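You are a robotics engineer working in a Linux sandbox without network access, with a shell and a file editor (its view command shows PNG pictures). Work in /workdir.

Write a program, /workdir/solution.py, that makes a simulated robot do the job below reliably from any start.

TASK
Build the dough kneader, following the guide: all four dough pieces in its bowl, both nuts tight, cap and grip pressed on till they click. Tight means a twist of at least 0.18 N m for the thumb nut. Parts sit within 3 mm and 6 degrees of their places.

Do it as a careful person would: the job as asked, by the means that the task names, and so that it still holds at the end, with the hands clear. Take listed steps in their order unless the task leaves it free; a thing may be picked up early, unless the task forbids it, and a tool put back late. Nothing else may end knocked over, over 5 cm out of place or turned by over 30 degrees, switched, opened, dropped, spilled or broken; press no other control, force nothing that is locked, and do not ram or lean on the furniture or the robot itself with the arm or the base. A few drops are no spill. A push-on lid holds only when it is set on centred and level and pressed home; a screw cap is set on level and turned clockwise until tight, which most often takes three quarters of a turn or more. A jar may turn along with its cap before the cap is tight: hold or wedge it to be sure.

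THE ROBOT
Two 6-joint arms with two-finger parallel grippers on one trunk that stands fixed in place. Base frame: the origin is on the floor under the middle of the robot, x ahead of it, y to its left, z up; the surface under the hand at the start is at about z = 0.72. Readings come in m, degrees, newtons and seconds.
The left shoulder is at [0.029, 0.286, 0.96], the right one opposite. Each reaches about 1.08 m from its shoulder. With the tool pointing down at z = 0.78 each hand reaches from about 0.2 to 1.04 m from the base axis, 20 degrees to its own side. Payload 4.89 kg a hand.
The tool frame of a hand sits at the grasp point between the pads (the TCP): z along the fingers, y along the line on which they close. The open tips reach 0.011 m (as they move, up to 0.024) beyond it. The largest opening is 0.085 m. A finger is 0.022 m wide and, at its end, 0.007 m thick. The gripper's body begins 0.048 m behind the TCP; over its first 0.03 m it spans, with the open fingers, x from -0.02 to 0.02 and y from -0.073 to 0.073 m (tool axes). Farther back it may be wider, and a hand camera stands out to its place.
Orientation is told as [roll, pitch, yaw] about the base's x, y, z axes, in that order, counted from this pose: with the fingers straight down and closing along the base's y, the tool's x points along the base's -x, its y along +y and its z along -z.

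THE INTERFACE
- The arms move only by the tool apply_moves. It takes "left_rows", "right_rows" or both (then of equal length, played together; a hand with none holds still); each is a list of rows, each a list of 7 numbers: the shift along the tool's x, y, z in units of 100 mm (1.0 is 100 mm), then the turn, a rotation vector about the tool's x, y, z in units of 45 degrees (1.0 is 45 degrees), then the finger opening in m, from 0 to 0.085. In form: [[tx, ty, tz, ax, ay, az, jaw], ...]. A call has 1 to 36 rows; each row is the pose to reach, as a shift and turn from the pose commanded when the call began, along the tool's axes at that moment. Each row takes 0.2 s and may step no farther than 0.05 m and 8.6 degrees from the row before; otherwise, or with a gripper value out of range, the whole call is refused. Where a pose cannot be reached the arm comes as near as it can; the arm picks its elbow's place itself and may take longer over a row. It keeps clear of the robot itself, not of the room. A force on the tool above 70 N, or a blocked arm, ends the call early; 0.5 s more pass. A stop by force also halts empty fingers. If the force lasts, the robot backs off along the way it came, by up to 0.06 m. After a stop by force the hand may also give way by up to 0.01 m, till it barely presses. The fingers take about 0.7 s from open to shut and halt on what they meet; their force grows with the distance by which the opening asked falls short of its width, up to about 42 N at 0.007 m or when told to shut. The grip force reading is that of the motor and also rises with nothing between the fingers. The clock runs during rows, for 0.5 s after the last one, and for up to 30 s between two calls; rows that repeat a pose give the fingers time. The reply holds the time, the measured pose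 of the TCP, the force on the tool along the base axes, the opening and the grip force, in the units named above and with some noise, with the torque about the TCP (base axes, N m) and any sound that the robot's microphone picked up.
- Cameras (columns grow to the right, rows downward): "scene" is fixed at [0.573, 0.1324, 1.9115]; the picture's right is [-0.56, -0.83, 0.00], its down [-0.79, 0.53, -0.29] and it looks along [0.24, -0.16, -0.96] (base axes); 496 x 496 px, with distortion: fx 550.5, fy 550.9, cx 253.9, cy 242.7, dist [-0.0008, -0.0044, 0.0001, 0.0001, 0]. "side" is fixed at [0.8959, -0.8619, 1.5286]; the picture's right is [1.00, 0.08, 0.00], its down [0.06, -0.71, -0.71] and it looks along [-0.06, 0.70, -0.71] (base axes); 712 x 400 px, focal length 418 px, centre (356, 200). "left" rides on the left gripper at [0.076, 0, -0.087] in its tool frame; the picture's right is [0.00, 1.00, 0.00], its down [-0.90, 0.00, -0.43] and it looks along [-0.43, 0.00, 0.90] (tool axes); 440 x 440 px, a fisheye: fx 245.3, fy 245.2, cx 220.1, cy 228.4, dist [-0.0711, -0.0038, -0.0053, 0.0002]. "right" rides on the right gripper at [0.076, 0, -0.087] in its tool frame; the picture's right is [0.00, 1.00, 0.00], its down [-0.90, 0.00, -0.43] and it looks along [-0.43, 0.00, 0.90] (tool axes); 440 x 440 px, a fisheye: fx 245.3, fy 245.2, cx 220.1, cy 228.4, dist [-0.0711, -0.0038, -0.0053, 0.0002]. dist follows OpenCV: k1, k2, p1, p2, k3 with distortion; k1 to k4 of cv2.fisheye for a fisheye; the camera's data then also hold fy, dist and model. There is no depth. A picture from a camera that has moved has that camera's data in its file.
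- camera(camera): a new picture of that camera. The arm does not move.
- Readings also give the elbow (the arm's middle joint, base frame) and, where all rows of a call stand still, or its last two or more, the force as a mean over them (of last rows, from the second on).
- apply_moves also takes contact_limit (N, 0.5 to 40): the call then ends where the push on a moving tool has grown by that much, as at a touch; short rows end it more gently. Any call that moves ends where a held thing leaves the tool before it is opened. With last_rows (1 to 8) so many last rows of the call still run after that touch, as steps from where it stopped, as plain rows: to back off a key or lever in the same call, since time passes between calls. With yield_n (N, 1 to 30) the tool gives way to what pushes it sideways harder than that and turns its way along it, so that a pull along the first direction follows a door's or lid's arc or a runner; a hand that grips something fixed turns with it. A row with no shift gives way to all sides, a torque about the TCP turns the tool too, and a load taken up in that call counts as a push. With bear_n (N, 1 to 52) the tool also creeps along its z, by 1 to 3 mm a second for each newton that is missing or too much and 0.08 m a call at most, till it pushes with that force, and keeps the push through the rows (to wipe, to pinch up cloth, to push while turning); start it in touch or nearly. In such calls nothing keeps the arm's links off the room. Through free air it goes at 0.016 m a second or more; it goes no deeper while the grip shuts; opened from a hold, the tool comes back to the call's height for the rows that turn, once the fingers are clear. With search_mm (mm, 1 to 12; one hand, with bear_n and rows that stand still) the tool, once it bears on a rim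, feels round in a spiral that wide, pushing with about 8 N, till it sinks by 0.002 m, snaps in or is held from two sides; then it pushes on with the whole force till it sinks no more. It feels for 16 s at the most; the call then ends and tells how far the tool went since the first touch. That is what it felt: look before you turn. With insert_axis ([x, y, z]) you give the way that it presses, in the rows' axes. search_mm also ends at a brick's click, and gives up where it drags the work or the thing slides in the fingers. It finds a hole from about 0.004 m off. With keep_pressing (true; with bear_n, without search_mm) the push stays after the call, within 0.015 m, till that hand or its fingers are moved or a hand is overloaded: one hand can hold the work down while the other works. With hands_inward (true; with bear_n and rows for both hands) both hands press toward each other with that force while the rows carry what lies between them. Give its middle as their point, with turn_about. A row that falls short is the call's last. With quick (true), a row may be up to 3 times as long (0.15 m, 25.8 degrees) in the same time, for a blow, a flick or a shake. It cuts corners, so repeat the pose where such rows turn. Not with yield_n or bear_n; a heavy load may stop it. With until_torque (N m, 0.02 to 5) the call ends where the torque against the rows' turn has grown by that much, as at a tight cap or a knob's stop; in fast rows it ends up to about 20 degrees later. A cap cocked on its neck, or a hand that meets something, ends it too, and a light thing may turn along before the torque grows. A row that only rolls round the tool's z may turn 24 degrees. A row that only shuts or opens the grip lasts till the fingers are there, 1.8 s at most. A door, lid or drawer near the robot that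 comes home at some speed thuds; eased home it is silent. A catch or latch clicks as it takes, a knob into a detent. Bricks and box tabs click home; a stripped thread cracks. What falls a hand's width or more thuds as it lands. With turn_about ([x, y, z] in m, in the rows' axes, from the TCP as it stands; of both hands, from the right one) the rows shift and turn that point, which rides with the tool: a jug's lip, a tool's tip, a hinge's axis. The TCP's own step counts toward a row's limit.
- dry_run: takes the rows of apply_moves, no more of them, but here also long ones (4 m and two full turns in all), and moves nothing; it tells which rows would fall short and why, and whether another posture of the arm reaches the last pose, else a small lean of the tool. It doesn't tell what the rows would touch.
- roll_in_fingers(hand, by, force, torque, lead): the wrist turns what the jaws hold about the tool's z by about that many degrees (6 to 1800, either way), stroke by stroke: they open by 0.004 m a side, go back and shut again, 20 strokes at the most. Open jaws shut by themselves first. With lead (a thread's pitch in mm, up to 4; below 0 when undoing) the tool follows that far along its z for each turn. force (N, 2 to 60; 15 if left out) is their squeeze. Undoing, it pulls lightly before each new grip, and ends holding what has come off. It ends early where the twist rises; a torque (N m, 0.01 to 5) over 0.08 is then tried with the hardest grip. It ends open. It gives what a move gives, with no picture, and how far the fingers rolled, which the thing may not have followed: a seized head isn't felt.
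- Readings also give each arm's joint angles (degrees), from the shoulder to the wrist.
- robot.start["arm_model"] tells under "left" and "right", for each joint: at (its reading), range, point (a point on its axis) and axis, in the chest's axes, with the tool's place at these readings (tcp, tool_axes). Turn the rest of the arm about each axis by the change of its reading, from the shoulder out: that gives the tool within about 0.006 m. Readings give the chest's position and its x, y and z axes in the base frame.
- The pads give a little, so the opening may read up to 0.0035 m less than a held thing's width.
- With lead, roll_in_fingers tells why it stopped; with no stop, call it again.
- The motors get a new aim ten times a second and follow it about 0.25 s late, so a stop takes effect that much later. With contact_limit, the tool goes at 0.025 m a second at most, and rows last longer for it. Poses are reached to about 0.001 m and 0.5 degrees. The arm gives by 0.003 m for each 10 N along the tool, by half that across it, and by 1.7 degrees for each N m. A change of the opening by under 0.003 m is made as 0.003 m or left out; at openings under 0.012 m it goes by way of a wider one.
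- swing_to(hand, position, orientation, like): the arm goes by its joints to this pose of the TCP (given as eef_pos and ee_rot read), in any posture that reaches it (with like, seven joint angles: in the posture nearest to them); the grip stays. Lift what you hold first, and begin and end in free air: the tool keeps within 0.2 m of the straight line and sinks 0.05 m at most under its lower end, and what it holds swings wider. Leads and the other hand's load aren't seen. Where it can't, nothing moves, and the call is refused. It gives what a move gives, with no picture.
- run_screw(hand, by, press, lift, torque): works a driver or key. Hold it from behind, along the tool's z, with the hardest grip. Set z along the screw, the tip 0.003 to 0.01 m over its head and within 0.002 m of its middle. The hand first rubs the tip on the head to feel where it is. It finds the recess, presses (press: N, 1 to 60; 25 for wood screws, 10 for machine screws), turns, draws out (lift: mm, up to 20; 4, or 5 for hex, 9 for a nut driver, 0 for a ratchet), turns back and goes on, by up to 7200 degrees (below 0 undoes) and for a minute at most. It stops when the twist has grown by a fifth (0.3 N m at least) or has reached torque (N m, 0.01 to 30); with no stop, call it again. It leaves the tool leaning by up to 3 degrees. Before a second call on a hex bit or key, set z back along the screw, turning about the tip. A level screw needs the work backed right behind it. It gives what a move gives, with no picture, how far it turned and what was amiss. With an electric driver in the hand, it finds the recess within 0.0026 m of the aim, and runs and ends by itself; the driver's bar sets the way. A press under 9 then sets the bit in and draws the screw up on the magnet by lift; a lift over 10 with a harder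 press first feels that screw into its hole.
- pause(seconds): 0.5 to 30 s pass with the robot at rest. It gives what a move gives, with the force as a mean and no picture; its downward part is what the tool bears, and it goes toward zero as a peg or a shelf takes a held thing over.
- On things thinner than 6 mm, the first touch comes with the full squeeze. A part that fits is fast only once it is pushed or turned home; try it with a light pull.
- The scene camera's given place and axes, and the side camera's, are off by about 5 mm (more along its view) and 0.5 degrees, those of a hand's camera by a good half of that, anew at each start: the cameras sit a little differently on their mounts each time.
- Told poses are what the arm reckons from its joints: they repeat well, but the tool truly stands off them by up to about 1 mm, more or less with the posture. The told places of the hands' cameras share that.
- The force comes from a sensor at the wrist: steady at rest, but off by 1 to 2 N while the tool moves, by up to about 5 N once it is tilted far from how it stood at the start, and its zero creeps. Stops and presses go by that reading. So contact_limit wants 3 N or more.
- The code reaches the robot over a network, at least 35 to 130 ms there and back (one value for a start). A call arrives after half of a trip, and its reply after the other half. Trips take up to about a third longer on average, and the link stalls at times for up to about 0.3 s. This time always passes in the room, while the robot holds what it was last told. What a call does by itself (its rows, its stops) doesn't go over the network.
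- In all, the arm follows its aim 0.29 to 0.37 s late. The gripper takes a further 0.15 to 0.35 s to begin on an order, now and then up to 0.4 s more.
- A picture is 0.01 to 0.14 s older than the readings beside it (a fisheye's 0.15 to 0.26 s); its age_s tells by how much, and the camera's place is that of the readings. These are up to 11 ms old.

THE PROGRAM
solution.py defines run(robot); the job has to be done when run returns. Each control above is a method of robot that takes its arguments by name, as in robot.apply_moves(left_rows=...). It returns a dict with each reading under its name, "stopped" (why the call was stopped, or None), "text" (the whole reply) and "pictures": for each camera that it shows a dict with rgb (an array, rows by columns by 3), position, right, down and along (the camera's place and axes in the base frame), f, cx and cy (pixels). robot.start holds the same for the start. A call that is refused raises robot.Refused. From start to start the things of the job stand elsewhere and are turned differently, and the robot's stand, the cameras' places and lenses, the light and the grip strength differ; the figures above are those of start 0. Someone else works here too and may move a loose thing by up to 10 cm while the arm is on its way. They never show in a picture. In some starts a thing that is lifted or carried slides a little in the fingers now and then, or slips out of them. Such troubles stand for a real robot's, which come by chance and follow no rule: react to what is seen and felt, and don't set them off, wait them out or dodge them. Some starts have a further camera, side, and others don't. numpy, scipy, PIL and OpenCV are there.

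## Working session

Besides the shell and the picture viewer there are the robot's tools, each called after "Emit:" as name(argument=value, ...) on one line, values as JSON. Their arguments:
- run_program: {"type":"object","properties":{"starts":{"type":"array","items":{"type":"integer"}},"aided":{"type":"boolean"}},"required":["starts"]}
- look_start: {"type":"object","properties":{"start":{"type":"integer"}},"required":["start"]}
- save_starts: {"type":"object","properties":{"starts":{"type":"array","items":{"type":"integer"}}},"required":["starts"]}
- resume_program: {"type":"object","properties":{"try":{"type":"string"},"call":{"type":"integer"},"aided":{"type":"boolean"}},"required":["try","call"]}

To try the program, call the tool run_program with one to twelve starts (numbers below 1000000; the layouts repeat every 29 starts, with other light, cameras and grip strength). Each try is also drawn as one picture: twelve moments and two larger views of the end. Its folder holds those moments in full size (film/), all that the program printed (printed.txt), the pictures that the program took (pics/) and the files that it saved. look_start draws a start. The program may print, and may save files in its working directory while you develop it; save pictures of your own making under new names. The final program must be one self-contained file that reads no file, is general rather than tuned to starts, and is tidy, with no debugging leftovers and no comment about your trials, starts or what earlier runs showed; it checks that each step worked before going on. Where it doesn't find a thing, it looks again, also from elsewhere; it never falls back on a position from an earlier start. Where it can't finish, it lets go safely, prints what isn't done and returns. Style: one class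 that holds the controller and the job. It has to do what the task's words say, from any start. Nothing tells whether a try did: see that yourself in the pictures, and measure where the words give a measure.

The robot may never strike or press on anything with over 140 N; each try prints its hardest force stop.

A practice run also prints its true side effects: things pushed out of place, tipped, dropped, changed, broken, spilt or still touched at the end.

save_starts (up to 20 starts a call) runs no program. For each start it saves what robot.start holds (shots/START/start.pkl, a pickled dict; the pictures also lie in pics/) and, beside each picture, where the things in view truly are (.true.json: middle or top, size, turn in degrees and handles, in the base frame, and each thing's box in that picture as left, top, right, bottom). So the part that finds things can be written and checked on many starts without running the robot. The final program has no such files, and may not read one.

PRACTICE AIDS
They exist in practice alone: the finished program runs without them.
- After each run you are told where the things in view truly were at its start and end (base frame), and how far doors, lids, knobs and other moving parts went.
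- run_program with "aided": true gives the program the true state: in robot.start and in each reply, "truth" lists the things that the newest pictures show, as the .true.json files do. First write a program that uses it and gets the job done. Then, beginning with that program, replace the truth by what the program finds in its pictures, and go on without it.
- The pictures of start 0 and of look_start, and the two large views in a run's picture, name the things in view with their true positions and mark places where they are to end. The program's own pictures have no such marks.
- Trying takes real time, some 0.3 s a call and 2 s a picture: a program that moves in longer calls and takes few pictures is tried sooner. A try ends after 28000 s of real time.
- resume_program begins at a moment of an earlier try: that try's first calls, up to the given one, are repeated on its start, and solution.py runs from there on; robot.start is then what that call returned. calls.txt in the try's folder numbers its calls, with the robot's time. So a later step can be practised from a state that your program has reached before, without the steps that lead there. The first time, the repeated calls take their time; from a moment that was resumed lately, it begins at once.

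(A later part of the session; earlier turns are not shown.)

```bash
cd /workdir && cat src/e_ctl.py | sed -n 1,420p
```

```text
# ---------------------------------------------------------------- the controller and the job

WIDE_OPEN = 0.085
GUIDE_ORDER = ("bowl", "paddle", "dough", "bar", "nut", "bush", "crank", "cap", "grip")
SEARCH_ORDER = ("base", "bowl", "bar", "paddle", *["dough"] * 4, "crank", "nut", "nut", "bush", "cap", "grip")
WORK_AREA = (-0.36, -0.58), (0.27, 0.58)
TABLE_AREA = (-0.39, -0.68), (0.32, 0.68)
NUT_TORQUE, THREAD_PITCH = 0.26, 1.25
NUT_OPENING = PINCHES["nut"][0].width + FINGER_PLAY
MOST_FALL = 5 * MM
MOST_SLIDE = 5 * MM
# The turn about its x that lays a part on its side, and turns about its x and y from which it falls upright.
LYING = {"paddle": 96, "bar": 90, "crank": 90, "nut": 90, "bush": 90, "cap": 90, "grip": 86}
LEANING = {"paddle": [(6, 0), (-6, 0)], "bar": [(50, 0), (-50, 0)], "crank": [(45, 0), (-45, 0), (0, 60), (0, -60), (0, -76)]}


def seating(parent, height, entry, slack, slant):
    return SimpleNamespace(parent=parent, height=height * MM, entry=entry * MM, slack=slack * MM, slant=slant)


# The part that centres each part; in mm, its seat's height over the base's foot, from how much higher it is
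# led in and how much higher it may rest before it is made fast; and how far off its axis the tool may point.
SEATINGS = {
    "bowl": seating("base", BOWL_SEAT, 8, 3, 30), "paddle": seating("bowl", 24, 16, 3, 30),
    "bar": seating("base", BAR_SEAT, 46, 3, 15), "nut": seating("base", 126, 12, 10, 0),
    "bush": seating("bar", 115, 45, 3, 15), "crank": seating("bush", 136.6, 24, 3, 15),
    "cap": seating("bush", 152.5, 8, 4, 15), "grip": seating("crank", 151, 21, 7, 15),
}
FASTENED = ("nut", "cap", "grip")
LENGTHWISE = ("paddle", "bar", "crank")
FIRM = ("bowl", "paddle", "bar", "bush", "crank")


class Setback(Exception):
    """A step went wrong in a way that calls for a new look and another try."""


class KneaderBuilder:
    def __init__(self, robot):
        self.robot = robot
        self.readings = dict(robot.start)
        self.opening = {hand: WIDE_OPEN for hand in HANDS}
        self.mounts = {hand: make_mount() for hand in HANDS}
        self.parked = set()
        self.active = HANDS[0]
        self.board = None
        self.first_views = []
        self.ground = WARY_GROUND
        self.things = [make_thing(kind, np.eye(4), lost=True) for kind in SEARCH_ORDER]
        self.held = None
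        self.in_hand = np.eye(4)
        self.pinch_width = 0.0
        self.clicked = False

    # ------------------------------------------------------------ readings and plain moves

    def call(self, control, **arguments):
        try:
            reply = getattr(self.robot, control)(**arguments)
        except self.robot.Refused as refusal:
            raise Setback(f"{control} was refused: {refusal}") from refusal
        self.readings.update(reply)
        sounds = " ".join(line for line in reply["text"].splitlines() if line.startswith("heard"))
        self.clicked |= "snap" in sounds or "click" in sounds
        if "pop" in sounds:
            self.part("cap").fast = self.part("cap").done = False
        return reply

    def tool(self, hand):
        axes = Rotation.from_euler("xyz", self.readings[hand + "_ee_rot"], degrees=True).as_matrix()
        return frame(self.readings[hand + "_eef_pos"], axes) @ TOOL_DOWN

    def joints(self, hand):
        return np.delete(self.readings[hand + "_joint angles"], 2)

    def width(self, hand):
        return self.readings[hand + "_gripper_width"]

    def push(self, hand):
        """How hard the tool is pushed upward."""
        return self.readings[hand + "_ft_force"][2]

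    def finger_forces(self, hand, count):
        """The latest reading of the grip's force, which is noisy, and further ones as they are needed."""
        yield self.readings[hand + "_finger_force"]
        for _ in range(count - 1):
            yield self.call("pause", seconds=0.5)[hand + "_finger_force"]

    def follow(self, hand, poses, **options):
        """Takes the tool through these poses. Returns why it was stopped, if it was."""
        for first in range(0, len(poses), 36):
            steps = inverse(self.tool(hand)) @ np.array(poses[first:first + 36])
            rows = [[*(step[:3, 3] / 0.1), *(rotation_vector(step) / 45), self.opening[hand]] for step in steps]
            stopped = self.call("apply_moves", **{hand + "_rows": np.round(rows, 5).tolist()}, **options)["stopped"]
            if self.held:
                self.feel_hold(hand)
            if stopped:
                return stopped
        return None

    def line(self, hand, goal, step=0.02, **options):
        start = self.tool(hand)
        way, swing = goal[:3, 3] - start[:3, 3], rotation_vector(inverse(start) @ goal)
        count = int(max(np.linalg.norm(way) / step, np.linalg.norm(swing) / 5)) + 1
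        poses = [frame(k / count * way) @ start @ turn(swing, k / count) for k in range(1, count + 1)]
        return self.follow(hand, poses + [goal], **options)

    def ease(self, hand, goal, step=5 * MM):
        """A slow move that is to meet nothing."""
        if self.line(hand, goal, step, contact_limit=5):
            raise Setback("something is in the hand's way")

    def stand(self, hand, rows, **options):
        return self.follow(hand, [self.tool(hand)] * rows, **options)

    def set_fingers(self, hand, opening):
        self.opening[hand] = float(opening)
        self.stand(hand, 4)

    def holding(self, hand):
        if self.held.kind == "dough":
            return any(force > 0.25 for force in self.finger_forces(hand, 6))
        return abs(self.width(hand) - self.pinch_width) < 3.2 * MM

    def feel_hold(self, hand):
        """A part that has tumbled between the fingers counts as held, so that it is put down in a safe place."""
        if self.held.kind != "dough" and self.width(hand) > 2 * MM and abs(self.width(hand) - self.pinch_width) > 2 * MM:
            self.pinch_width = self.width(hand)
            raise Setback(f"the {self.held.kind} has tumbled in the fingers")
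        if not self.holding(hand):
            part, self.held = self.held, None
            part.pose, part.lost = self.tool(hand) @ self.in_hand, True
            raise Setback(f"the {part.kind} slipped out of the fingers")

    def picture(self, hand):
        picture = self.call("camera", camera=hand)["pictures"][hand]
        return make_view(picture, self.tool(hand), self.width(hand), self.mounts[hand])

    # ------------------------------------------------------------ travel

    def parts(self, kind):
        return [thing for thing in self.things if thing.kind == kind]

    def part(self, kind):
        return self.parts(kind)[0]

    def others(self, *left_out):
        """The things whose places are known."""
        left_out = (self.held, *left_out, *(self.assembly() if self.part("base").lost else ()))
        return [thing for thing in self.things if not thing.lost and not any(thing is other for other in left_out)]

    def assembly(self):
        """The parts that have been put on the base."""
        return [thing for thing in self.things if thing.placed]

    def guise(self, kind):
        """The shape to seek a part by: the base shows the large parts that have been put on it."""
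        return BASES[self.part("bowl").placed + self.part("bar").placed] if kind == "base" else kind

    def relief(self, *left_out):
        """What stands about. As long as a tall part's place is not known, it may stand anywhere."""
        found = {thing.kind for thing in self.things if not thing.lost}
        tops = [carry(thing.pose, thing.shape.cloud)[:, 2].max() - TABLE_HEIGHT for thing in self.assembly()]
        tallest = 0.15 if "base" in found else max([0.15, *tops])
        ground = self.ground if {"base", "bowl", "paddle"} <= found else np.maximum(self.ground, np.float32(tallest))
        return make_relief(self.board, ground, self.others(*left_out))

    def bulk(self, hand):
        """Points of the gripper and of what it holds, in the tool's frame."""
        if self.held:
            return np.concatenate([hand_points(self.width(hand)), carry(self.in_hand, self.held.shape.cloud[::3])])
        return hand_points(self.width(hand), self.opening[hand])

    def cross(self, hand, goal):
        poses = route(hand, self.joints(hand), arm_joints(hand, goal), self.bulk(hand), self.relief())
        if poses is None:
            raise Setback("there is no free way for the arm")
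        self.go_along(hand, poses)

    def go_along(self, hand, poses):
        for first in range(0, len(poses), 20):
            stopped = self.follow(hand, poses[first:first + 20] + poses[-1:] * 2 * (first + 20 >= len(poses)))
            if stopped:
                raise Setback(stopped)

    def park(self, hand):
        if hand not in self.parked:
            self.opening[hand] = WIDE_OPEN
            self.cross(hand, shift(0.45, -0.52 * arm_side(hand)[0], 1.05) @ TOOL_DOWN)
            self.parked.add(hand)

    def travel(self, hand, goal):
        """Takes the tool over whatever stands in the way to the goal, or to the nearest free air above it."""
        self.park(OTHER[hand])
        self.parked.discard(hand)
        self.active = hand
        self.cross(hand, goal)

    # ------------------------------------------------------------ looking

    def close_views(self, hand, thing, count=3, slants=(15, 30, 45)):
        """Pictures of a thing from near by, and from as different sides as the arm can reach."""
        self.opening[hand] = WIDE_OPEN
        target, relief, rest = centre(thing), self.relief(), self.relief(thing)
        choices = []
        for farther in (0, 0.04, 0.08, 0.14):
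            distance = 0.15 + 1.1 * thing.shape.radius + farther
            for choice in viewpoints(hand, target, distance, self.bulk(hand), relief, slants):
                ray = target - np.arange(thing.shape.radius, distance, 0.004)[:, None] * choice.sight
                choice.flaw = 200 * farther + 100 * (headroom(rest, rest.near, ray) < 0)
                choice.flaw += 0.04 * np.abs(choice.joints - self.joints(hand)).max()
                choices.append(choice)
            if sum(choice.flaw < 100 for choice in choices) > 40:
                break
        if not choices:
            raise Setback("there is no place to look from")
        chosen = [min(choices, key=lambda choice: choice.flaw + abs(angle_between(choice.sight, -Z) - 40) / 3)]
        while len(chosen) < count:
            chosen.append(max(choices, key=lambda choice: min(
                55, *(angle_between(choice.sight, other.sight) for other in chosen)) - choice.flaw))
        chosen.sort(key=lambda choice: choice.joints[5])
        if abs(chosen[-1].joints[5] - self.joints(hand)[5]) < abs(chosen[0].joints[5] - self.joints(hand)[5]):
            chosen.reverse()
        views = []
        for choice in chosen:
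            self.travel(hand, choice.tool)
            views.append(self.picture(hand))
        return views

    def high_views(self, stops):
        """Pictures from above of places on the board's map, given as (x, y, the side to look from)."""
        views, relief = [], self.relief()
        for hand in (OTHER[self.active], self.active):
            for x, y, side in stops:
                target, azimuth = carry(self.board.pose, np.array([x, y, 0])), heading(self.board.pose[:3, 0]) + side
                if nearer_hand(target) == hand:
                    self.opening[hand] = WIDE_OPEN
                    choices = viewpoints(hand, target, 0.31, self.bulk(hand), relief, (15, 25, 35, 45))
                    choices = choices or viewpoints(hand, target, 0.38, self.bulk(hand), relief, (15, 25, 35, 45))
                    if choices:
                        best = max(choices, key=lambda c: np.cos(np.radians(c.azimuth - azimuth)) - 1.5 * c.sight[2])
                        self.travel(hand, best.tool)
                        views.append(self.picture(hand))
        return views

    def views_round(self, x, y, count):
        """Pictures of a place on the board's map from all sides."""
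        sides = (np.arange(count) + 0.5) * 360 / count - 180
        return self.high_views([(x + 0.05 * np.cos(np.radians(a)), y + 0.05 * np.sin(np.radians(a)), a) for a in sides])

    def survey(self, twist=0):
        """Pictures of the whole work area, each place from two sides."""
        stops = []
        for column, y in enumerate(np.linspace(0.42, -0.42, 5)):
            way = 1 if column % 2 else -1
            stops += [(x, y, side * way + twist) for x, side in ((0.08, 45), (0.08, -45), (-0.18, -90), (-0.18, 120))[::way]]
        return self.high_views(stops)

    def find_parts(self):
        """Finds the board, calibrates the hands' cameras on it, and finds the parts."""
        self.board = find_board([
            make_view(picture, self.tool(name), self.width(name)) if name in HANDS else make_view(picture)
            for name, picture in self.readings["pictures"].items()])
        views = self.first_views = self.survey()
        fit(self.board, views, (12, 8, 5), freedom=SLIDING)
        for mount in self.mounts.values():
            own = [view for view in views if view.mount is mount]
            if own:
                calibrate(make_thing("board", self.board.pose), own, (8, 5, 3, 2, 1.5, 1))
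        fit(self.board, views, (3, 2, 1), freedom=SLIDING)
        self.take_stock(views)
        return True

    def take_stock(self, views):
        """Searches the pictures for all parts that lie loose."""
        mosaic = make_mosaic(self.board, views, *WORK_AREA)
        for thing in self.things:
            thing.lost |= not (thing.placed or thing.done)
        for kind in dict.fromkeys(SEARCH_ORDER):
            missing = [thing for thing in self.parts(kind) if thing.lost]
            finds = search(mosaic, self.guise(kind), self.others(), len(missing) + 6) if missing else []
            for thing, find in zip(missing, finds):
                self.note_pose(thing, find.pose)
                thing.match, thing.lost = find.match, False

    def note_pose(self, thing, pose):
        """The base takes its parts along. It looks the same when turned half round."""
        if thing.kind == "base":
            pose = pose @ turn(Z, 180 * (pose[:3, 0] @ thing.pose[:3, 0] < 0))
            for part in self.assembly():
                part.pose = pose @ inverse(thing.pose) @ part.pose
        thing.pose = pose

    def measure_assembly(self, hand, views, doubtful=None):
        """Measures the base and its parts as this hand sees them, first as one body. Tells whether it is there.

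        That body is fitted both from where it stood and as if it had slid on the board.
        """
        base = self.part("base")
        firm = [thing for thing in self.assembly() if thing.kind in FIRM and thing is not doubtful]
        rest = self.others(base, *firm)
        still, slid = ([double(thing) for thing in (base, *firm)] for _ in range(2))
        fit(slid[0], views, (12, 8, 5, 3), rest, SLIDING, riders=slid[1:])
        for first, *riders in (still, slid):
            fit(first, views, (5, 3, 2), rest, give=(0.003, 0.005), riders=riders)
        seen = slid[0] if slid[0].match > still[0].match + 0.02 else still[0]
        base.match = seen.match
        if seen.match < LEAST_MATCH:
            return False
        self.note_pose(base, seen.pose)
        base.hand = hand
        for thing in (base, *firm):
            give = (0.001, 0.003 if thing is base else 0.03)
            seen = fit(double(thing), views, (2, 1.5, 1), self.others(thing), give=give)
            if seen.match > LEAST_MATCH:
                thing.pose = seen.pose
        return True

    def follow_assembly(self, hand, views, doubtful=None):
        if not self.measure_assembly(hand, views, doubtful):
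            self.part("base").lost = True
            raise Setback("the base is not where it was")

    def inspect(self, hand, thing):
        """Measures a thing from near by. Tells whether it is there; where the fingers missed it, that takes more."""
        if thing.placed and thing.kind == "dough":
            return self.count_dough(hand, thing)
        views, others, unmoved = self.close_views(hand, thing), self.others(thing), double(thing)
        if thing.kind == "base" and self.assembly():
            return self.measure_assembly(hand, views)
        if thing.placed:
            self.follow_assembly(hand, views, thing)
            seen = best_fit([double(thing), unmoved], views, others)
        else:
            seen = find_loose(thing, self.board, views, others)
        twins = [centre(other) for other in others if other.kind == thing.kind]
        thing.match = 0 if count_near(seen, twins) else seen.match - 0.07 * count_near(seen, thing.missed)
        if thing.match < thing.least_match:
            return False
        if seen.match > 0.45 and thing.kind != "dough" and not thing.placed:
            calibrate(seen, views, (1.5, 1), others)
        self.note_pose(thing, settled(seen, thing.placed))
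        thing.hand = hand
        return True

    def count_dough(self, hand, newest):
        """Looks into the bowl, and tells whether this piece is there besides those put in before."""
        bowl = self.part("bowl")
        views = self.close_views(hand, bowl, slants=(5, 15))
        self.follow_assembly(hand, views)
        pieces = [piece for piece in self.parts("dough") if piece.done] + [newest]
        self.follow_paddle(views, pieces)
        guesses = [make_thing("dough", bowl.pose @ turn(Z, yaw) @ shift(0.039, 0, 0.004)) for yaw in range(0, 360, 20)]
        finds = [fit(guess, views, (7, 4, 3), self.others(*pieces), np.eye(6)[:, :3]) for guess in guesses]
        finds = [find for find in finds if find.match > (0.4 if newest.placed else 0.5)]
        finds = distinct(sorted(finds, key=lambda find: -find.score), 0.034)
        if len(finds) < len(pieces):
            return False
        for piece, find in zip(pieces, finds):
            piece.pose, piece.hand, piece.placed, piece.lost = find.pose, hand, True, False
        return True

    def follow_paddle(self, views, pieces):
        """Measures how far the dough has turned the paddle."""
        paddle = self.part("paddle")
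        guesses = [make_thing("paddle", paddle.pose @ turn(Z, yaw)) for yaw in range(-40, 41, 8)]
        finds = [fit(guess, views, (4, 2, 1), self.others(paddle, *pieces), np.eye(6)[:, [5]]) for guess in guesses]
        paddle.pose = max(finds, key=lambda find: find.score).pose

    def locate(self, thing):
        """Measures a thing where it should be, else looks round that place, on the base, and then everywhere.

        A faint outline is only taken for the thing once no clear one has turned up.
        """
        hand = thing.hand if thing.placed and thing.hand and thing.kind not in FASTENED else nearer_hand(centre(thing))
        if not thing.lost and self.inspect(hand, thing):
            return
        was_placed, thing.lost, thing.placed = thing.placed, True, False
        if was_placed and self.find_on_base(thing):
            return
        x, y = np.clip(carry(inverse(self.board.pose), centre(thing))[:2], (-0.25, -0.47), (0.12, 0.47))
        looks = []
        for twist, least in ((None, SURE_MATCH), (0, SURE_MATCH), (30, thing.least_match), (-50, FAINT_MATCH)):
            if twist is None:
                views, area = self.views_round(x, y, 4), ((x - 0.19, y - 0.19), (x + 0.19, y + 0.19))
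            else:
                views, area = self.survey(twist), TABLE_AREA
            mosaic, earlier = (make_mosaic(self.board, pictures, *area) for pictures in (views, self.first_views))
            finds = search(mosaic, self.guise(thing.kind), self.others(), 12, earlier)
            in_vain = thing.missed + [place for place, match in looks if match < least]
            thing.least_match = min(thing.least_match, least)
            for find in sorted(finds, key=lambda find: -find.rating * 0.3 ** count_near(find, in_vain))[:3]:
                if self.confirm(nearer_hand(centre(find)), thing, find.pose, least=least):
                    return
                looks.append((centre(find), thing.match))
            if self.find_on_base(thing):
                return
        raise LookupError(f"the {thing.kind} is not to be found")

    def find_on_base(self, thing):
        """Tells whether a part that was on its way to its place has dropped into it, or onto what stands there."""
        base = self.part("base")
        if base.lost or thing is not self.next_part() or not any(twin.tried for twin in self.parts(thing.kind)):
            return False
        hand = nearer_hand(centre(base))
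        if thing.kind == "dough":
            return self.count_dough(hand, thing)
        seated = distinct([make_thing(thing.kind, seat) for seat in self.seats(thing)], 0.01)
        if any(self.confirm(hand, thing, guess.pose @ shift(0, 0, SEATINGS[thing.kind].slack / 2), True) for guess in seated):
            return True
        views, known = self.views_round(*carry(inverse(self.board.pose), centre(base))[:2], 6), self.others()
        relief = make_relief(self.board, FLOOR, known)
        find = max((search_upon(guess, views, known, relief) for guess in seated), key=lambda find: find.score)
        return find.match > FAINT_MATCH and self.confirm(hand, thing, find.pose, least=SURE_MATCH)

    def confirm(self, hand, thing, pose, placed=False, least=0):
        """Tells whether a lost thing is seen in this pose from near by."""
        self.note_pose(thing, pose)
```

```bash
cd /workdir && cat src/e_ctl.py | sed -n 420,930p
```

```text
        self.note_pose(thing, pose)
        thing.lost, thing.placed = False, placed
        if not self.inspect(hand, thing) or thing.match < least:
            thing.lost, thing.placed = True, False
        return not thing.lost

    def glance(self, view, thing, riders=(), covers=()):
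        """Makes sure by a single picture that the thing, with its riders, is still in its place.

        Such an alarm is not raised twice running, since the thing has then just been measured anew.
        """
        seen = fit(double(thing), [view], (4, 2), (*covers, *self.others(thing, *riders)), SLIDING,
                   riders=map(double, riders))
        moved = seen.match < 0.78 * thing.least_match or np.linalg.norm(centre(seen) - centre(thing)) > 4.5 * MM
        thing.alarmed = moved and not thing.alarmed
        if thing.alarmed:
            thing.hand = None
            raise Setback(f"the {thing.kind} seems to have moved")

    def check_hold(self, hand, at_base=False):
        """Sees whether the part has slid or swung between the pads, and whether the base has stayed where it was."""
        views, tool = [self.picture(hand)], self.tool(hand)
        if self.held.kind != "dough":
            slid = find_slid(make_thing(self.held.kind, tool @ self.in_hand), tool, views)
            if slid:
                self.in_hand = inverse(tool) @ slid.pose
        if at_base:
            firm = [thing for thing in self.assembly() if thing.kind in FIRM]
            self.glance(views[0], self.part("base"), firm, [make_thing(self.held.kind, tool @ self.in_hand)])

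    # ------------------------------------------------------------ where the parts belong

    def seats(self, part):
        """The poses in which the part sits in its place."""
        base, rule = self.part("base").pose, SEATINGS[part.kind]
        parent = inverse(base) @ self.part(rule.parent).pose
        spots, yaws = [parent[:3, 3]], YAWS
        if part.kind == "nut":
            taken = [carry(inverse(base), centre(nut))[0] for nut in self.others(part) if nut.kind == "nut" and nut.placed]
            spots = [x * MM * X for x in (-POST_X, POST_X) if not any(x * other > 0 for other in taken)]
        elif part.kind == "grip":
            spots = [carry(parent, np.array([CRANK_PIN_X, 0, 30]) * MM)]
        elif part.kind in ("paddle", "bar"):
            yaws = (0, 180)
        elif part.kind == "crank":
            square = self.off_line((part if part.placed else self.part("paddle")).pose)
            yaws = (square, square + 180)
        return np.array([base @ shift(x, y, rule.height) @ turn(Z, yaw) for x, y, _ in spots for yaw in yaws])

    def off_line(self, pose):
        """By how much a pose is turned against the line of the base's posts."""
        return (heading((inverse(self.part("base").pose) @ pose)[:3, 0]) + 90) % 180 - 90

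    def misfit(self, part):
        """By how much the part lies beside its seat and above it, and leans against it."""
        errors = [inverse(seat) @ part.pose for seat in self.seats(part)]
        error = min(errors, key=lambda e: np.linalg.norm(e[:3, 3]))
        return np.hypot(*error[:2, 3]), error[2, 3], lean(error)

    def in_place(self, part):
        """Whether the part is seen on its seat. One that was felt or heard to take is allowed more for the seeing."""
        if part.kind == "dough":
            x, y, z = carry(inverse(self.part("bowl").pose), centre(part))
            return part.placed and np.hypot(x, y) < 0.065 and 0 < z < 0.07
        if part.kind in LENGTHWISE and abs(self.off_line(part.pose)) > 4.5:
            return False
        beside, above, askew = np.array(self.misfit(part)) / (2 if part.fast else 1)
        rule = SEATINGS[part.kind]
        return beside < 2.6 * MM and abs(above) < rule.slack and askew < (5 if part.kind in ("paddle", "bar") else 10)

    def plan_fitting(self, hand, part, relief):
        """A grasp that brings the part straight to its place, or None."""
        if part.kind == "dough":
            return self.plan_dough(hand, part, relief)
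        seats, rule = self.seats(part), SEATINGS[part.kind]
        pins = (seats @ [CRANK_PIN_X * MM, 0, 0, 1])[:, :3]
        costs = -100 * reach_to(OTHER[nearer_hand(centre(self.part("base")))], pins) if part.kind == "crank" else 0
        return choose_transfer(hand, part, relief, seats, costs, rule.slant, rise=rule.entry + 0.012)

    def plan_dough(self, hand, dough, relief):
        """A grasp of the dough, and the lowest pose to let it go in over a free quarter of the bowl."""
        transfer = choose_transfer(hand, dough, relief, dough.pose[None], most_gap=np.inf)
        if not transfer:
            return None
        paddle = aligned(self.part("paddle").pose, Z)
        there = [centre(other) for other in self.others(dough) if other.kind == "dough" and other.placed]
        quarters = [paddle @ turn(Z, yaw) @ shift(0.04, 0, 0.017) for yaw in (45, 135, 225, 315)]
        quarters.sort(key=lambda quarter: -min([1] + [np.linalg.norm(quarter[:3, 3] - other) for other in there]))
        leans = [turn(Z, way) @ turn(Y, tilt) @ turn(Z, yaw) for tilt in (0, 10, 20, 30)
                 for way in ((-60, -30, 0, 30, 60) if tilt else (0,)) for yaw in YAWS]
        pinched = frame(-carry(inverse(transfer.grasp), dough.shape.centre))
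        tools = np.array([quarter @ swing @ TOOL_DOWN @ pinched for quarter in quarters[:4 - len(there)] for swing in leans])
        room = working_room(transfer.width)
        lifts = np.array([LEAST_GAP - headroom(relief, relief.near, carry(tool, room)) for tool in tools]).clip(0)
        tools[:, 2, 3] += lifts
        costs = awkwardness(hand, tools, 0.08) + np.where(lifts > 0.045, np.inf, lifts / (4 * MM))
        if np.isinf(costs.min()):
            return None
        transfer.goal = tools[costs.argmin()] @ inverse(transfer.grasp)
        return transfer

    def plan_staging(self, hand, part, relief):
        """A grasp that brings the part to a free spot near the hand that is to fit it, or None.

        It is stood upright if that can be, else laid so that it can be stood up next, else left as it lies.
        """
        taker = nearer_hand(centre(self.part("base")))
        spots = free_spots(relief, part, hand, taker)
        if not spots:
            return None

        def bring(mover, thing, rests, suits=None):
            goals = np.concatenate([laid_out(spots, rest) for rest in rests])
            costs = np.repeat([lean(rest) / 8 + rank for rest in rests for rank in range(len(spots))], len(YAWS))
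            return choose_transfer(mover, thing, relief, goals, costs, most_gap=MOST_FALL, suits=suits)

        def stand_up(mover, thing):
            leans = LEANING.get(part.kind, []) if lean(thing.pose) > 45 else []
            return bring(mover, thing, [resting(part.kind, *turns, 0) for turns in [(0, 0), *leans]])

        transfer = stand_up(hand, part)
        if not transfer and part.kind in LYING:
            rest = resting(part.kind, LYING[part.kind], 0, 0)
            lying = laid_out(spots, rest)
            can_stand_up = functools.cache(lambda index: stand_up(taker, make_thing(part.kind, lying[index])))
            spins = (0, 45, 90, 135) if part.kind in ROUND else (0, 180)
            transfer = bring(hand, part, [lowered(make_thing(part.kind, rest @ turn(Z, spin))) for spin in spins],
                             lambda index: can_stand_up(index % len(lying)))
        return transfer or bring(hand, part, [lowered(part)])

    # ------------------------------------------------------------ handling

    def approach(self, hand, thing, goal):
        """Goes to a pose close to a thing, with a last look to see that it still lies there."""
        self.travel(hand, goal)
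        self.glance(self.picture(hand), thing)
        self.ease(hand, goal)

    def pick(self, hand, part, transfer):
        grasp, goal, self.pinch_width = transfer.grasp, part.pose @ transfer.grasp, transfer.width
        self.opening[hand] = transfer.width + FINGER_PLAY
        before = goal @ shift(0, 0, -standoff(part.kind, grasp, transfer.width))
        part.tried.append(goal)
        self.approach(hand, part, before)
        unladen, was_placed, was_fast = self.push(hand), part.placed, part.fast
        self.ease(hand, goal @ shift(0, 0, -2 * MM), 4 * MM)
        self.line(hand, goal, MM, contact_limit=3)
        if part.kind == "dough":
            self.squeeze_softly(hand)
        else:
            self.set_fingers(hand, 0)
        self.in_hand = inverse(self.tool(hand)) @ part.pose
        self.in_hand[1, 3] = inverse(grasp)[1, 3]
        self.held, part.placed, part.fast = part, False, False
        if not self.holding(hand):
            self.held = None
            part.missed.append(centre(part))
            self.set_fingers(hand, transfer.width + FINGER_PLAY)
            self.line(hand, before, 0.01)
            raise Setback(f"the fingers missed the {part.kind}")
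        self.pinch_width, gripped = self.width(hand), self.tool(hand)
        stopped = self.line(hand, shift(0, 0, 0.015) @ gripped, 5 * MM, contact_limit=20)
        if stopped or (part.kind in FASTENED and unladen - self.push(hand) > 4):
            self.line(hand, gripped, 3 * MM, contact_limit=30)
            self.let_go(hand, was_placed)
            part.fast = was_fast
            raise Setback(f"the {part.kind} does not come loose")

    def squeeze_softly(self, hand):
        """Closes the fingers just into the dough, each time in one go: in small steps they would overshoot."""
        wide = self.opening[hand]
        for opening in np.arange(38.2, 31, -0.9):
            if self.opening[hand] != wide:
                self.set_fingers(hand, wide)
            self.set_fingers(hand, opening * MM)
            if np.mean(list(self.finger_forces(hand, 4))) > 0.65:
                break

    def tool_for(self, pose):
        return pose @ inverse(self.in_hand)

    def let_go(self, hand, placed):
        part, self.held = self.held, None
        part.pose, part.placed, part.hand = self.tool(hand) @ self.in_hand, placed, hand
        self.set_fingers(hand, self.pinch_width + FINGER_PLAY)
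        back = min(standoff(part.kind, inverse(self.in_hand), self.pinch_width), 0.035)
        self.line(hand, self.tool(hand) @ shift(0, 0, -back), 0.007)

    def set_down(self, hand, goal, placed=False):
        self.travel(hand, self.tool_for(shift(0, 0, 0.02) @ goal))
        self.check_hold(hand, at_base=placed)
        self.ease(hand, self.tool_for(shift(0, 0, 0.02) @ goal))
        if not self.line(hand, self.tool_for(shift(0, 0, 4 * MM) @ goal), 3 * MM, contact_limit=4):
            self.line(hand, self.tool_for(goal), MM, contact_limit=3)
        self.let_go(hand, placed)

    def bear_down(self, hand, force, **options):
        axis = self.tool(hand)[:3, :3].T @ -self.part("base").pose[:3, 2]
        self.stand(hand, 12, bear_n=force, insert_axis=np.round(axis, 4).tolist(), **options)

    def insert(self, hand, seat):
        """Lowers the held part onto its seat, and feels for the way in where it stops short."""
        part, rule = self.held, SEATINGS[self.held.kind]

        def over(height):
            return self.tool_for(seat @ shift(0, 0, height))

        def height():
            return (inverse(seat) @ self.tool(hand) @ self.in_hand)[2, 3]

        self.travel(hand, over(rule.entry + 0.015))
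        self.check_hold(hand, at_base=True)
        self.ease(hand, over(rule.entry + 0.015))
        self.clicked = False
        if not self.line(hand, over(rule.entry + 0.004), 3 * MM, contact_limit=4):
            self.line(hand, over(-3 * MM), 1.5 * MM, contact_limit=4)
        if height() > rule.slack and part.kind != "nut":
            self.check_hold(hand)
        for allowance in (0, MOST_SLIDE, MOST_SLIDE):
            if height() > rule.slack + allowance:
                self.bear_down(hand, 8, search_mm=4)
        if height() > rule.slack + MOST_SLIDE:
            self.line(hand, over(rule.entry + 0.015), 4 * MM, contact_limit=15)
            raise Setback(f"the {part.kind} does not go onto its seat")
        if part.kind == "nut":
            self.held, part.placed, part.hand = None, True, hand
            self.tighten(hand, part, seat)
            return
        if part.kind == "cap" and not self.clicked:
            self.bear_down(hand, 26)
        self.relieve(hand)
        if part.kind == "crank":
            self.align_crank(hand)
        self.let_go(hand, placed=True)
        part.fast = self.clicked

    def align_crank(self, hand):
        """Turns the held crank to lie along the bar, and at first beyond that, since the paddle lags by its play."""
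        crank, paddle = self.tool(hand) @ self.in_hand, self.part("paddle")
        back = -self.off_line(crank)
        if abs(back) > 1:
            for angle in (back + 4 * np.sign(back), back):
                self.line(hand, self.tool_for(crank @ turn(Z, angle)), MM, contact_limit=8)
            paddle.pose = paddle.pose @ turn(Z, -self.off_line(paddle.pose))

    def relieve(self, hand):
        """Takes the push off whatever the tool bears on."""
        if self.push(hand) > 4:
            self.line(hand, shift(0, 0, (self.push(hand) - 2) * 0.55 * MM) @ self.tool(hand), 2 * MM)

    def tighten(self, hand, nut, seat):
        """Turns the nut between the fingers till it takes the torque."""
        for _ in range(5):
            stopped = self.call("roll_in_fingers", hand=hand, by=720, lead=THREAD_PITCH, torque=NUT_TORQUE)["stopped"]
            nut.fast = "torque" in (stopped or "")
            nut.pose = self.tool(hand) @ self.in_hand
            if stopped or (inverse(seat) @ nut.pose)[2, 3] < -1.5 * MM:
                break
        self.set_fingers(hand, NUT_OPENING)
        self.line(hand, self.tool(hand) @ shift(0, 0, -0.025), 0.007)

    def poses_over(self, hand, part, height):
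        """Upright tool poses whose fingertips are at this height on the part's axis, the handiest first."""
        seat, opening = frame(part.pose[:3, 3], self.part("base").pose[:3, :3]), self.opening[hand]
        tools = np.array([seat @ turn(Z, yaw) @ shift(0, 0, height + fingertip(opening)) @ TOOL_DOWN for yaw in YAWS])
        relief, points = self.relief(part), hand_points(opening)
        lifts = np.array([lift_needed(hand, tool, points, relief) for tool in tools])
        costs = awkwardness(hand, tools, 0.02) + lifts / MM
        if np.isinf(costs.min()):
            raise Setback(f"the {part.kind} is out of reach")
        return tools[np.argsort(costs)[:np.isfinite(costs).sum()]]

    def come_down(self, hand, goal):
        self.travel(hand, goal @ shift(0, 0, -0.02))
        self.ease(hand, goal @ shift(0, 0, -0.02))
        self.ease(hand, goal, 3 * MM)

    def behind_crank(self):
        return unit(flat(-self.part("crank").pose[:3, 0]))

    def plan_steadying(self, hand, tools):
        """One of these poses for this hand, and a way for the other to hold the cap down meanwhile, if there is one."""
        helper, cap, relief = OTHER[hand], self.part("cap"), self.relief()
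        self.park(helper)
        presses = press_aslant(helper, carry(cap.pose, top_of(cap) * Z) + 3 * MM * self.behind_crank(), relief)
        for tool in tools:
            ends = arm_joints(hand, np.array([tool @ shift(0, 0, -0.02), tool @ shift(0, 0, 0.01)]))
            arm = np.concatenate([arm_hull(hand, joints, hand_points(0)) for joints in ends])
            way = reach_past(helper, self.joints(helper), presses, arm, relief)
            if way:
                return tool, way
        return tools[0], None

    @contextlib.contextmanager
    def steadying(self, hand, way):
        """Holds the cap down with this hand's shut fingers, since a push on the crank's end would pry it off.

        That push also leans the shaft over as far as its play allows, so it is drawn upright afterwards.
        """
        self.opening[hand] = 0.0
        self.parked.discard(hand)
        self.go_along(hand, way.poses)
        try:
            self.ease(hand, way.before)
            self.ease(hand, way.over)
            self.line(hand, shift(0, 0, -6 * MM) @ way.touch, 1.5 * MM, contact_limit=4)
            self.bear_down(hand, 45, keep_pressing=True)
            yield
            self.line(hand, frame(2 * MM * self.behind_crank()) @ self.tool(hand), 0.5 * MM)
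        finally:
            self.relieve(hand)
            self.line(hand, way.over, 3 * MM)
            self.line(hand, way.before, 0.01)
            self.go_along(hand, way.poses[::-1])
            self.parked.add(hand)

    def press_home(self, hand, part):
        """Presses on the part with the shut fingers till it clicks, or has borne more than such a fit ever takes."""
        self.opening[hand] = 0.0
        tools = self.poses_over(hand, part, top_of(part) + 3 * MM)
        goal, way = self.plan_steadying(hand, tools) if part.kind == "grip" else (tools[0], None)
        self.come_down(hand, goal)
        with self.steadying(OTHER[hand], way) if way else contextlib.nullcontext():
            self.clicked = False
            self.line(hand, goal @ shift(0, 0, 8 * MM), MM, contact_limit=4)
            for force in (16, 21, 26, 31, 37, 44, 52):
                if not self.clicked:
                    self.bear_down(hand, force)
            part.fast = self.clicked or self.push(hand) > 46
            self.relieve(hand)
            self.line(hand, goal @ shift(0, 0, -0.015), 4 * MM)
            part.fast |= self.clicked

    def fasten(self, hand, part):
        """Makes a part fast that rests on its seat. A nut that has jammed on its way down is backed off first."""
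        if part.kind == "nut":
            self.opening[hand] = NUT_OPENING
            goal = self.poses_over(hand, part, 5 * MM)[0]
            self.come_down(hand, goal)
            self.in_hand = inverse(goal) @ part.pose
            if part.fast:
                self.call("roll_in_fingers", hand=hand, by=-720, lead=-THREAD_PITCH)
            self.tighten(hand, part, self.seats(part)[0])
        else:
            self.press_home(hand, part)

    def recover(self):
        """After a setback, puts what the hand still holds back where it was taken from, or else straight down."""
        hand = self.active
        for _ in range(3):
            with contextlib.suppress(Setback):
                if self.held:
                    self.set_down(hand, self.held.pose)
        if self.held:
            part, self.held = self.held, None
            self.line(hand, shift(0, 0, -0.3) @ self.tool(hand), 5 * MM, contact_limit=4)
            self.held, part.lost = part, True
            self.let_go(hand, placed=False)

    # ------------------------------------------------------------ the steps of the guide

    def plan_pull(self, hand, base, near, far):
        """The shift of the base's far post that brings its stud into reach and sweeps aside the least."""
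        pulls = []
        for way in (turn(Z, yaw)[:3, 0] for yaw in range(0, 360, 10)):
            for length in np.arange(0.01, 0.12, 0.005):
                if stud_within_reach(hand, far + length * way, 0.022):
                    swing = heading(far + length * way - near) - heading(far - near)
                    swept = [make_thing("base", frame(far + share * length * way) @ turn(Z, share * angle) @ frame(-far) @ base.pose)
                             for share in (0.4, 0.8, 1.1) for angle in (0, (swing + 180) % 360 - 180)]
                    taken = widened(make_relief(self.board, FLOOR, swept).exact - FLOOR, 0.012) > 0
                    in_way = [thing for thing in self.others(base) if taken[footprint(self.board, thing)].any()]
                    cost = length + 2 * sum(thing.shape.radius for thing in in_way)
                    pulls.append(SimpleNamespace(post=far, way=length * way, swept=swept, in_way=in_way, cost=cost))
                    break
        if not pulls:
            raise Setback("the base is out of reach")
        return min(pulls, key=lambda pull: pull.cost)

    def pull_base(self, hand, base, pull):
        """Pinches a post near its foot, takes the weight off it and draws the base along by it."""
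        opening = self.opening[hand] = 0.046
        room, relief, rest = working_room(opening - FINGER_PLAY), self.relief(), self.relief(base)
        tools = np.array([frame(pull.post + 0.05 * Z) @ turn(Z, way) @ turn(Y, 45) @ turn(Z, yaw) @ TOOL_DOWN @ shift(0, 0, -7 * MM)
                          for way in YAWS for yaw in (0, 180)])
        lifts = np.array([max(lift_needed(hand, tool, room, relief), lift_needed(hand, frame(pull.way) @ tool, room, rest))
                          for tool in tools])
        costs = awkwardness(hand, tools) + np.where(lifts > 0.04, np.inf, lifts / (5 * MM))
        if np.isinf(costs.min()):
            raise Setback("there is no way to take hold of the base")
        tool = shift(0, 0, lifts[costs.argmin()]) @ tools[costs.argmin()]
        self.approach(hand, base, tool @ shift(0, 0, -0.05))
        self.ease(hand, tool, 4 * MM)
        self.set_fingers(hand, 0)
        if abs(self.width(hand) - 2 * POST_RADIUS * MM) < 3.2 * MM:
            self.line(hand, frame(3 * MM * Z) @ tool, MM, contact_limit=20)
            self.line(hand, frame(3 * MM * Z + pull.way) @ tool, 3 * MM, contact_limit=25)
            self.line(hand, shift(0, 0, tool[2, 3] - self.tool(hand)[2, 3]) @ self.tool(hand), MM)
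        self.set_fingers(hand, opening)
        self.line(hand, self.tool(hand) @ shift(0, 0, -0.05), 0.007)
        base.pose, base.lost = frame(pull.way / 2) @ base.pose, True

    def set_up_base(self):
        """Works toward a base whose studs an upright hand can reach. Tells whether it can."""
        base = self.part("base")
        self.locate(base)
        hand = base.hand
        near, far = sorted(carry(base.pose, np.outer((-POST_X, POST_X), MM * X)), key=lambda post: reach_to(hand, post))
        base.done = bool(self.assembly()) or stud_within_reach(hand, far, 0.012)
        if base.done:
            return True
        self.find_lost()
        pull = self.plan_pull(hand, base, near, far)
        for part in pull.in_way:
            self.locate(part)
            relief, crowded = self.relief(part), make_relief(self.board, self.ground, self.others(part) + pull.swept)
            goals = laid_out(free_spots(crowded, part, part.hand, hand), lowered(part))
            transfer = choose_transfer(part.hand, part, relief, goals, most_gap=MOST_FALL)
            if not transfer:
                raise Setback(f"the {part.kind} lies in the way of the base")
            self.pick(part.hand, part, transfer)
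            self.set_down(part.hand, transfer.goal)
        self.pull_base(hand, base, pull)
        return False

    def find_lost(self):
        for thing in self.things:
            if thing.lost:
                self.locate(thing)

    def next_part(self):
        return next((part for kind in GUIDE_ORDER for part in self.parts(kind) if not part.done), None)

    def advance(self, part):
        """Looks at the part and brings it one step nearer to its place. Tells whether it is done."""
        base, self.ground = self.part("base"), WARY_GROUND
        if (base.lost or not base.done) and not self.set_up_base():
            return False
        self.locate(part)
        hand = part.hand
        if self.in_place(part):
            part.placed = True
            part.done = part.kind not in FASTENED or part.fast
            if part.kind == "nut" and self.misfit(part)[1] > 2.5 * MM:
                part.done = False
            if not part.done:
                self.fasten(hand, part)
                return False
            return True
        if part.fast and not part.doubted:
            part.doubted = base.lost = True
            raise Setback(f"the {part.kind} is not seen where it was felt to take")
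        self.find_lost()
        for self.ground in (WARY_GROUND, BARE_GROUND, TIGHT_GROUND):
            fitting = self.plan_fitting(hand, part, self.relief(part))
            if fitting and base.hand != hand:
                self.follow_assembly(hand, self.close_views(hand, base))
                fitting = self.plan_fitting(hand, part, self.relief(part))
            transfer = fitting or self.plan_staging(hand, part, self.relief(part))
            if transfer:
                break
        else:
            raise Setback(f"there is no way to take hold of the {part.kind}")
        self.pick(hand, part, transfer)
        if fitting and part.kind != "dough":
            self.insert(hand, transfer.goal)
        else:
            self.set_down(hand, transfer.goal, placed=bool(fitting))
        return False

    def persist(self, step, *arguments):
        """Repeats a step till it tells that it is done. Where setbacks pile up, all loose parts are sought anew."""
        troubles, stale = ["it does not come to an end"], False
        for _ in range(14):
            try:
                self.recover()
                if stale and self.board:
                    stale = False
                    self.take_stock(self.survey())
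                if step(*arguments):
                    return
            except Setback as setback:
                print(f"Setback: {setback}.")
                troubles.append(setback)
                stale = len(troubles) % 3 == 0
        raise Setback(troubles[-1])

    def withdraw(self):
        """Puts down what the hand still holds, and takes both hands clear."""
        with contextlib.suppress(Setback):
            self.recover()
        for hand in (self.active, OTHER[self.active]):
            with contextlib.suppress(Setback):
                self.park(hand)

    def run(self):
        try:
            self.persist(self.find_parts)
            self.persist(self.set_up_base)
            while part := self.next_part():
                self.persist(self.advance, part)
            print("The kneader is built.")
        except Exception as trouble:
            left = [part.kind for kind in ("base", *GUIDE_ORDER) for part in self.parts(kind) if not part.done]
            print(f"Not done: {', '.join(left)} ({trouble}).")
        finally:
            self.withdraw()


def run(robot):
    KneaderBuilder(robot).run()
```

```bash
cd /workdir && ls; ls -d */ | head -30; cat tools/build.sh; ls runs 2>/dev/null | tail -20
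```

```text
dev
pics
runs
shots
solution.py
src
start0
tools
v
dev/
pics/
runs/
shots/
src/
start0/
tools/
v/
#!/bin/bash
cd /workdir
if [ "$1" = final ]; then cat src/*.py > solution.py; else cat src/*.py dev/z_dev.py > solution.py; fi
python -m py_compile solution.py && rm -rf __pycache__ && wc -l solution.py
040_start305
040_start306
040_start307
040_start308
040_start309
041_start305
042_start305
043_start305
044_start310
044_start311
044_start312
044_start313
044_start314
044_start315
044_start316
044_start317
044_start318
044_start319
044_start320
044_start321
```

```bash
cd /workdir && cat runs/044_start318/printed.txt | head -30; grep -n "roll_in" runs/044_start318/calls.txt | cut -c1-420; sed -n 370,420p runs/044_start318/calls.txt | cut -c1-260
```

```text
Setback: the paddle slipped out of the fingers.
Setback: the nut does not come loose.
Setback: the nut does not come loose.
Setback: the nut does not come loose.
Setback: the nut does not come loose.
Setback: the nut does not come loose.
Setback: the nut does not come loose.
Setback: the nut does not come loose.
Setback: the nut does not come loose.
Setback: the nut does not come loose.
Setback: the nut does not come loose.
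Setback: the nut does not come loose.
Setback: the nut does not come loose.
Not done: nut, nut, bush, crank, cap, grip (the nut does not come loose).
370:370 887.9 s roll_in_fingers
371:371 942.0 s roll_in_fingers
370 887.9 s roll_in_fingers
371 942.0 s roll_in_fingers
372 943.5 s apply_moves
373 945.2 s apply_moves
374 948.5 s apply_moves
375 948.7 s camera
376 952.4 s apply_moves
377 952.6 s camera
378 957.4 s apply_moves
379 957.5 s camera
380 963.9 s apply_moves
381 965.2 s apply_moves
382 965.3 s camera
383 967.1 s apply_moves
384 969.2 s apply_moves
385 970.7 s apply_moves
386 972.6 s apply_moves
387 974.3 s apply_moves
388 975.5 s apply_moves
389 977.8 s apply_moves
390 979.5 s apply_moves
391 982.9 s apply_moves
392 983.0 s camera
393 986.8 s apply_moves
394 986.9 s camera
395 991.6 s apply_moves
396 991.8 s camera
397 998.2 s apply_moves
398 1000.3 s apply_moves
399 1000.4 s camera
400 1002.2 s apply_moves
401 1004.3 s apply_moves
402 1005.8 s apply_moves
403 1007.7 s apply_moves
404 1009.4 s apply_moves
405 1010.5 s apply_moves
406 1013.3 s apply_moves
407 1015.0 s apply_moves
408 1019.8 s apply_moves
409 1021.2 s apply_moves
410 1025.5 s apply_moves
411 1025.6 s camera
412 1030.5 s apply_moves
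413 1033.0 s apply_moves
414 1033.1 s camera
415 1036.3 s apply_moves
416 1036.4 s camera
417 1040.2 s apply_moves
418 1040.3 s camera
419 1044.0 s apply_moves
420 1044.1 s camera
```

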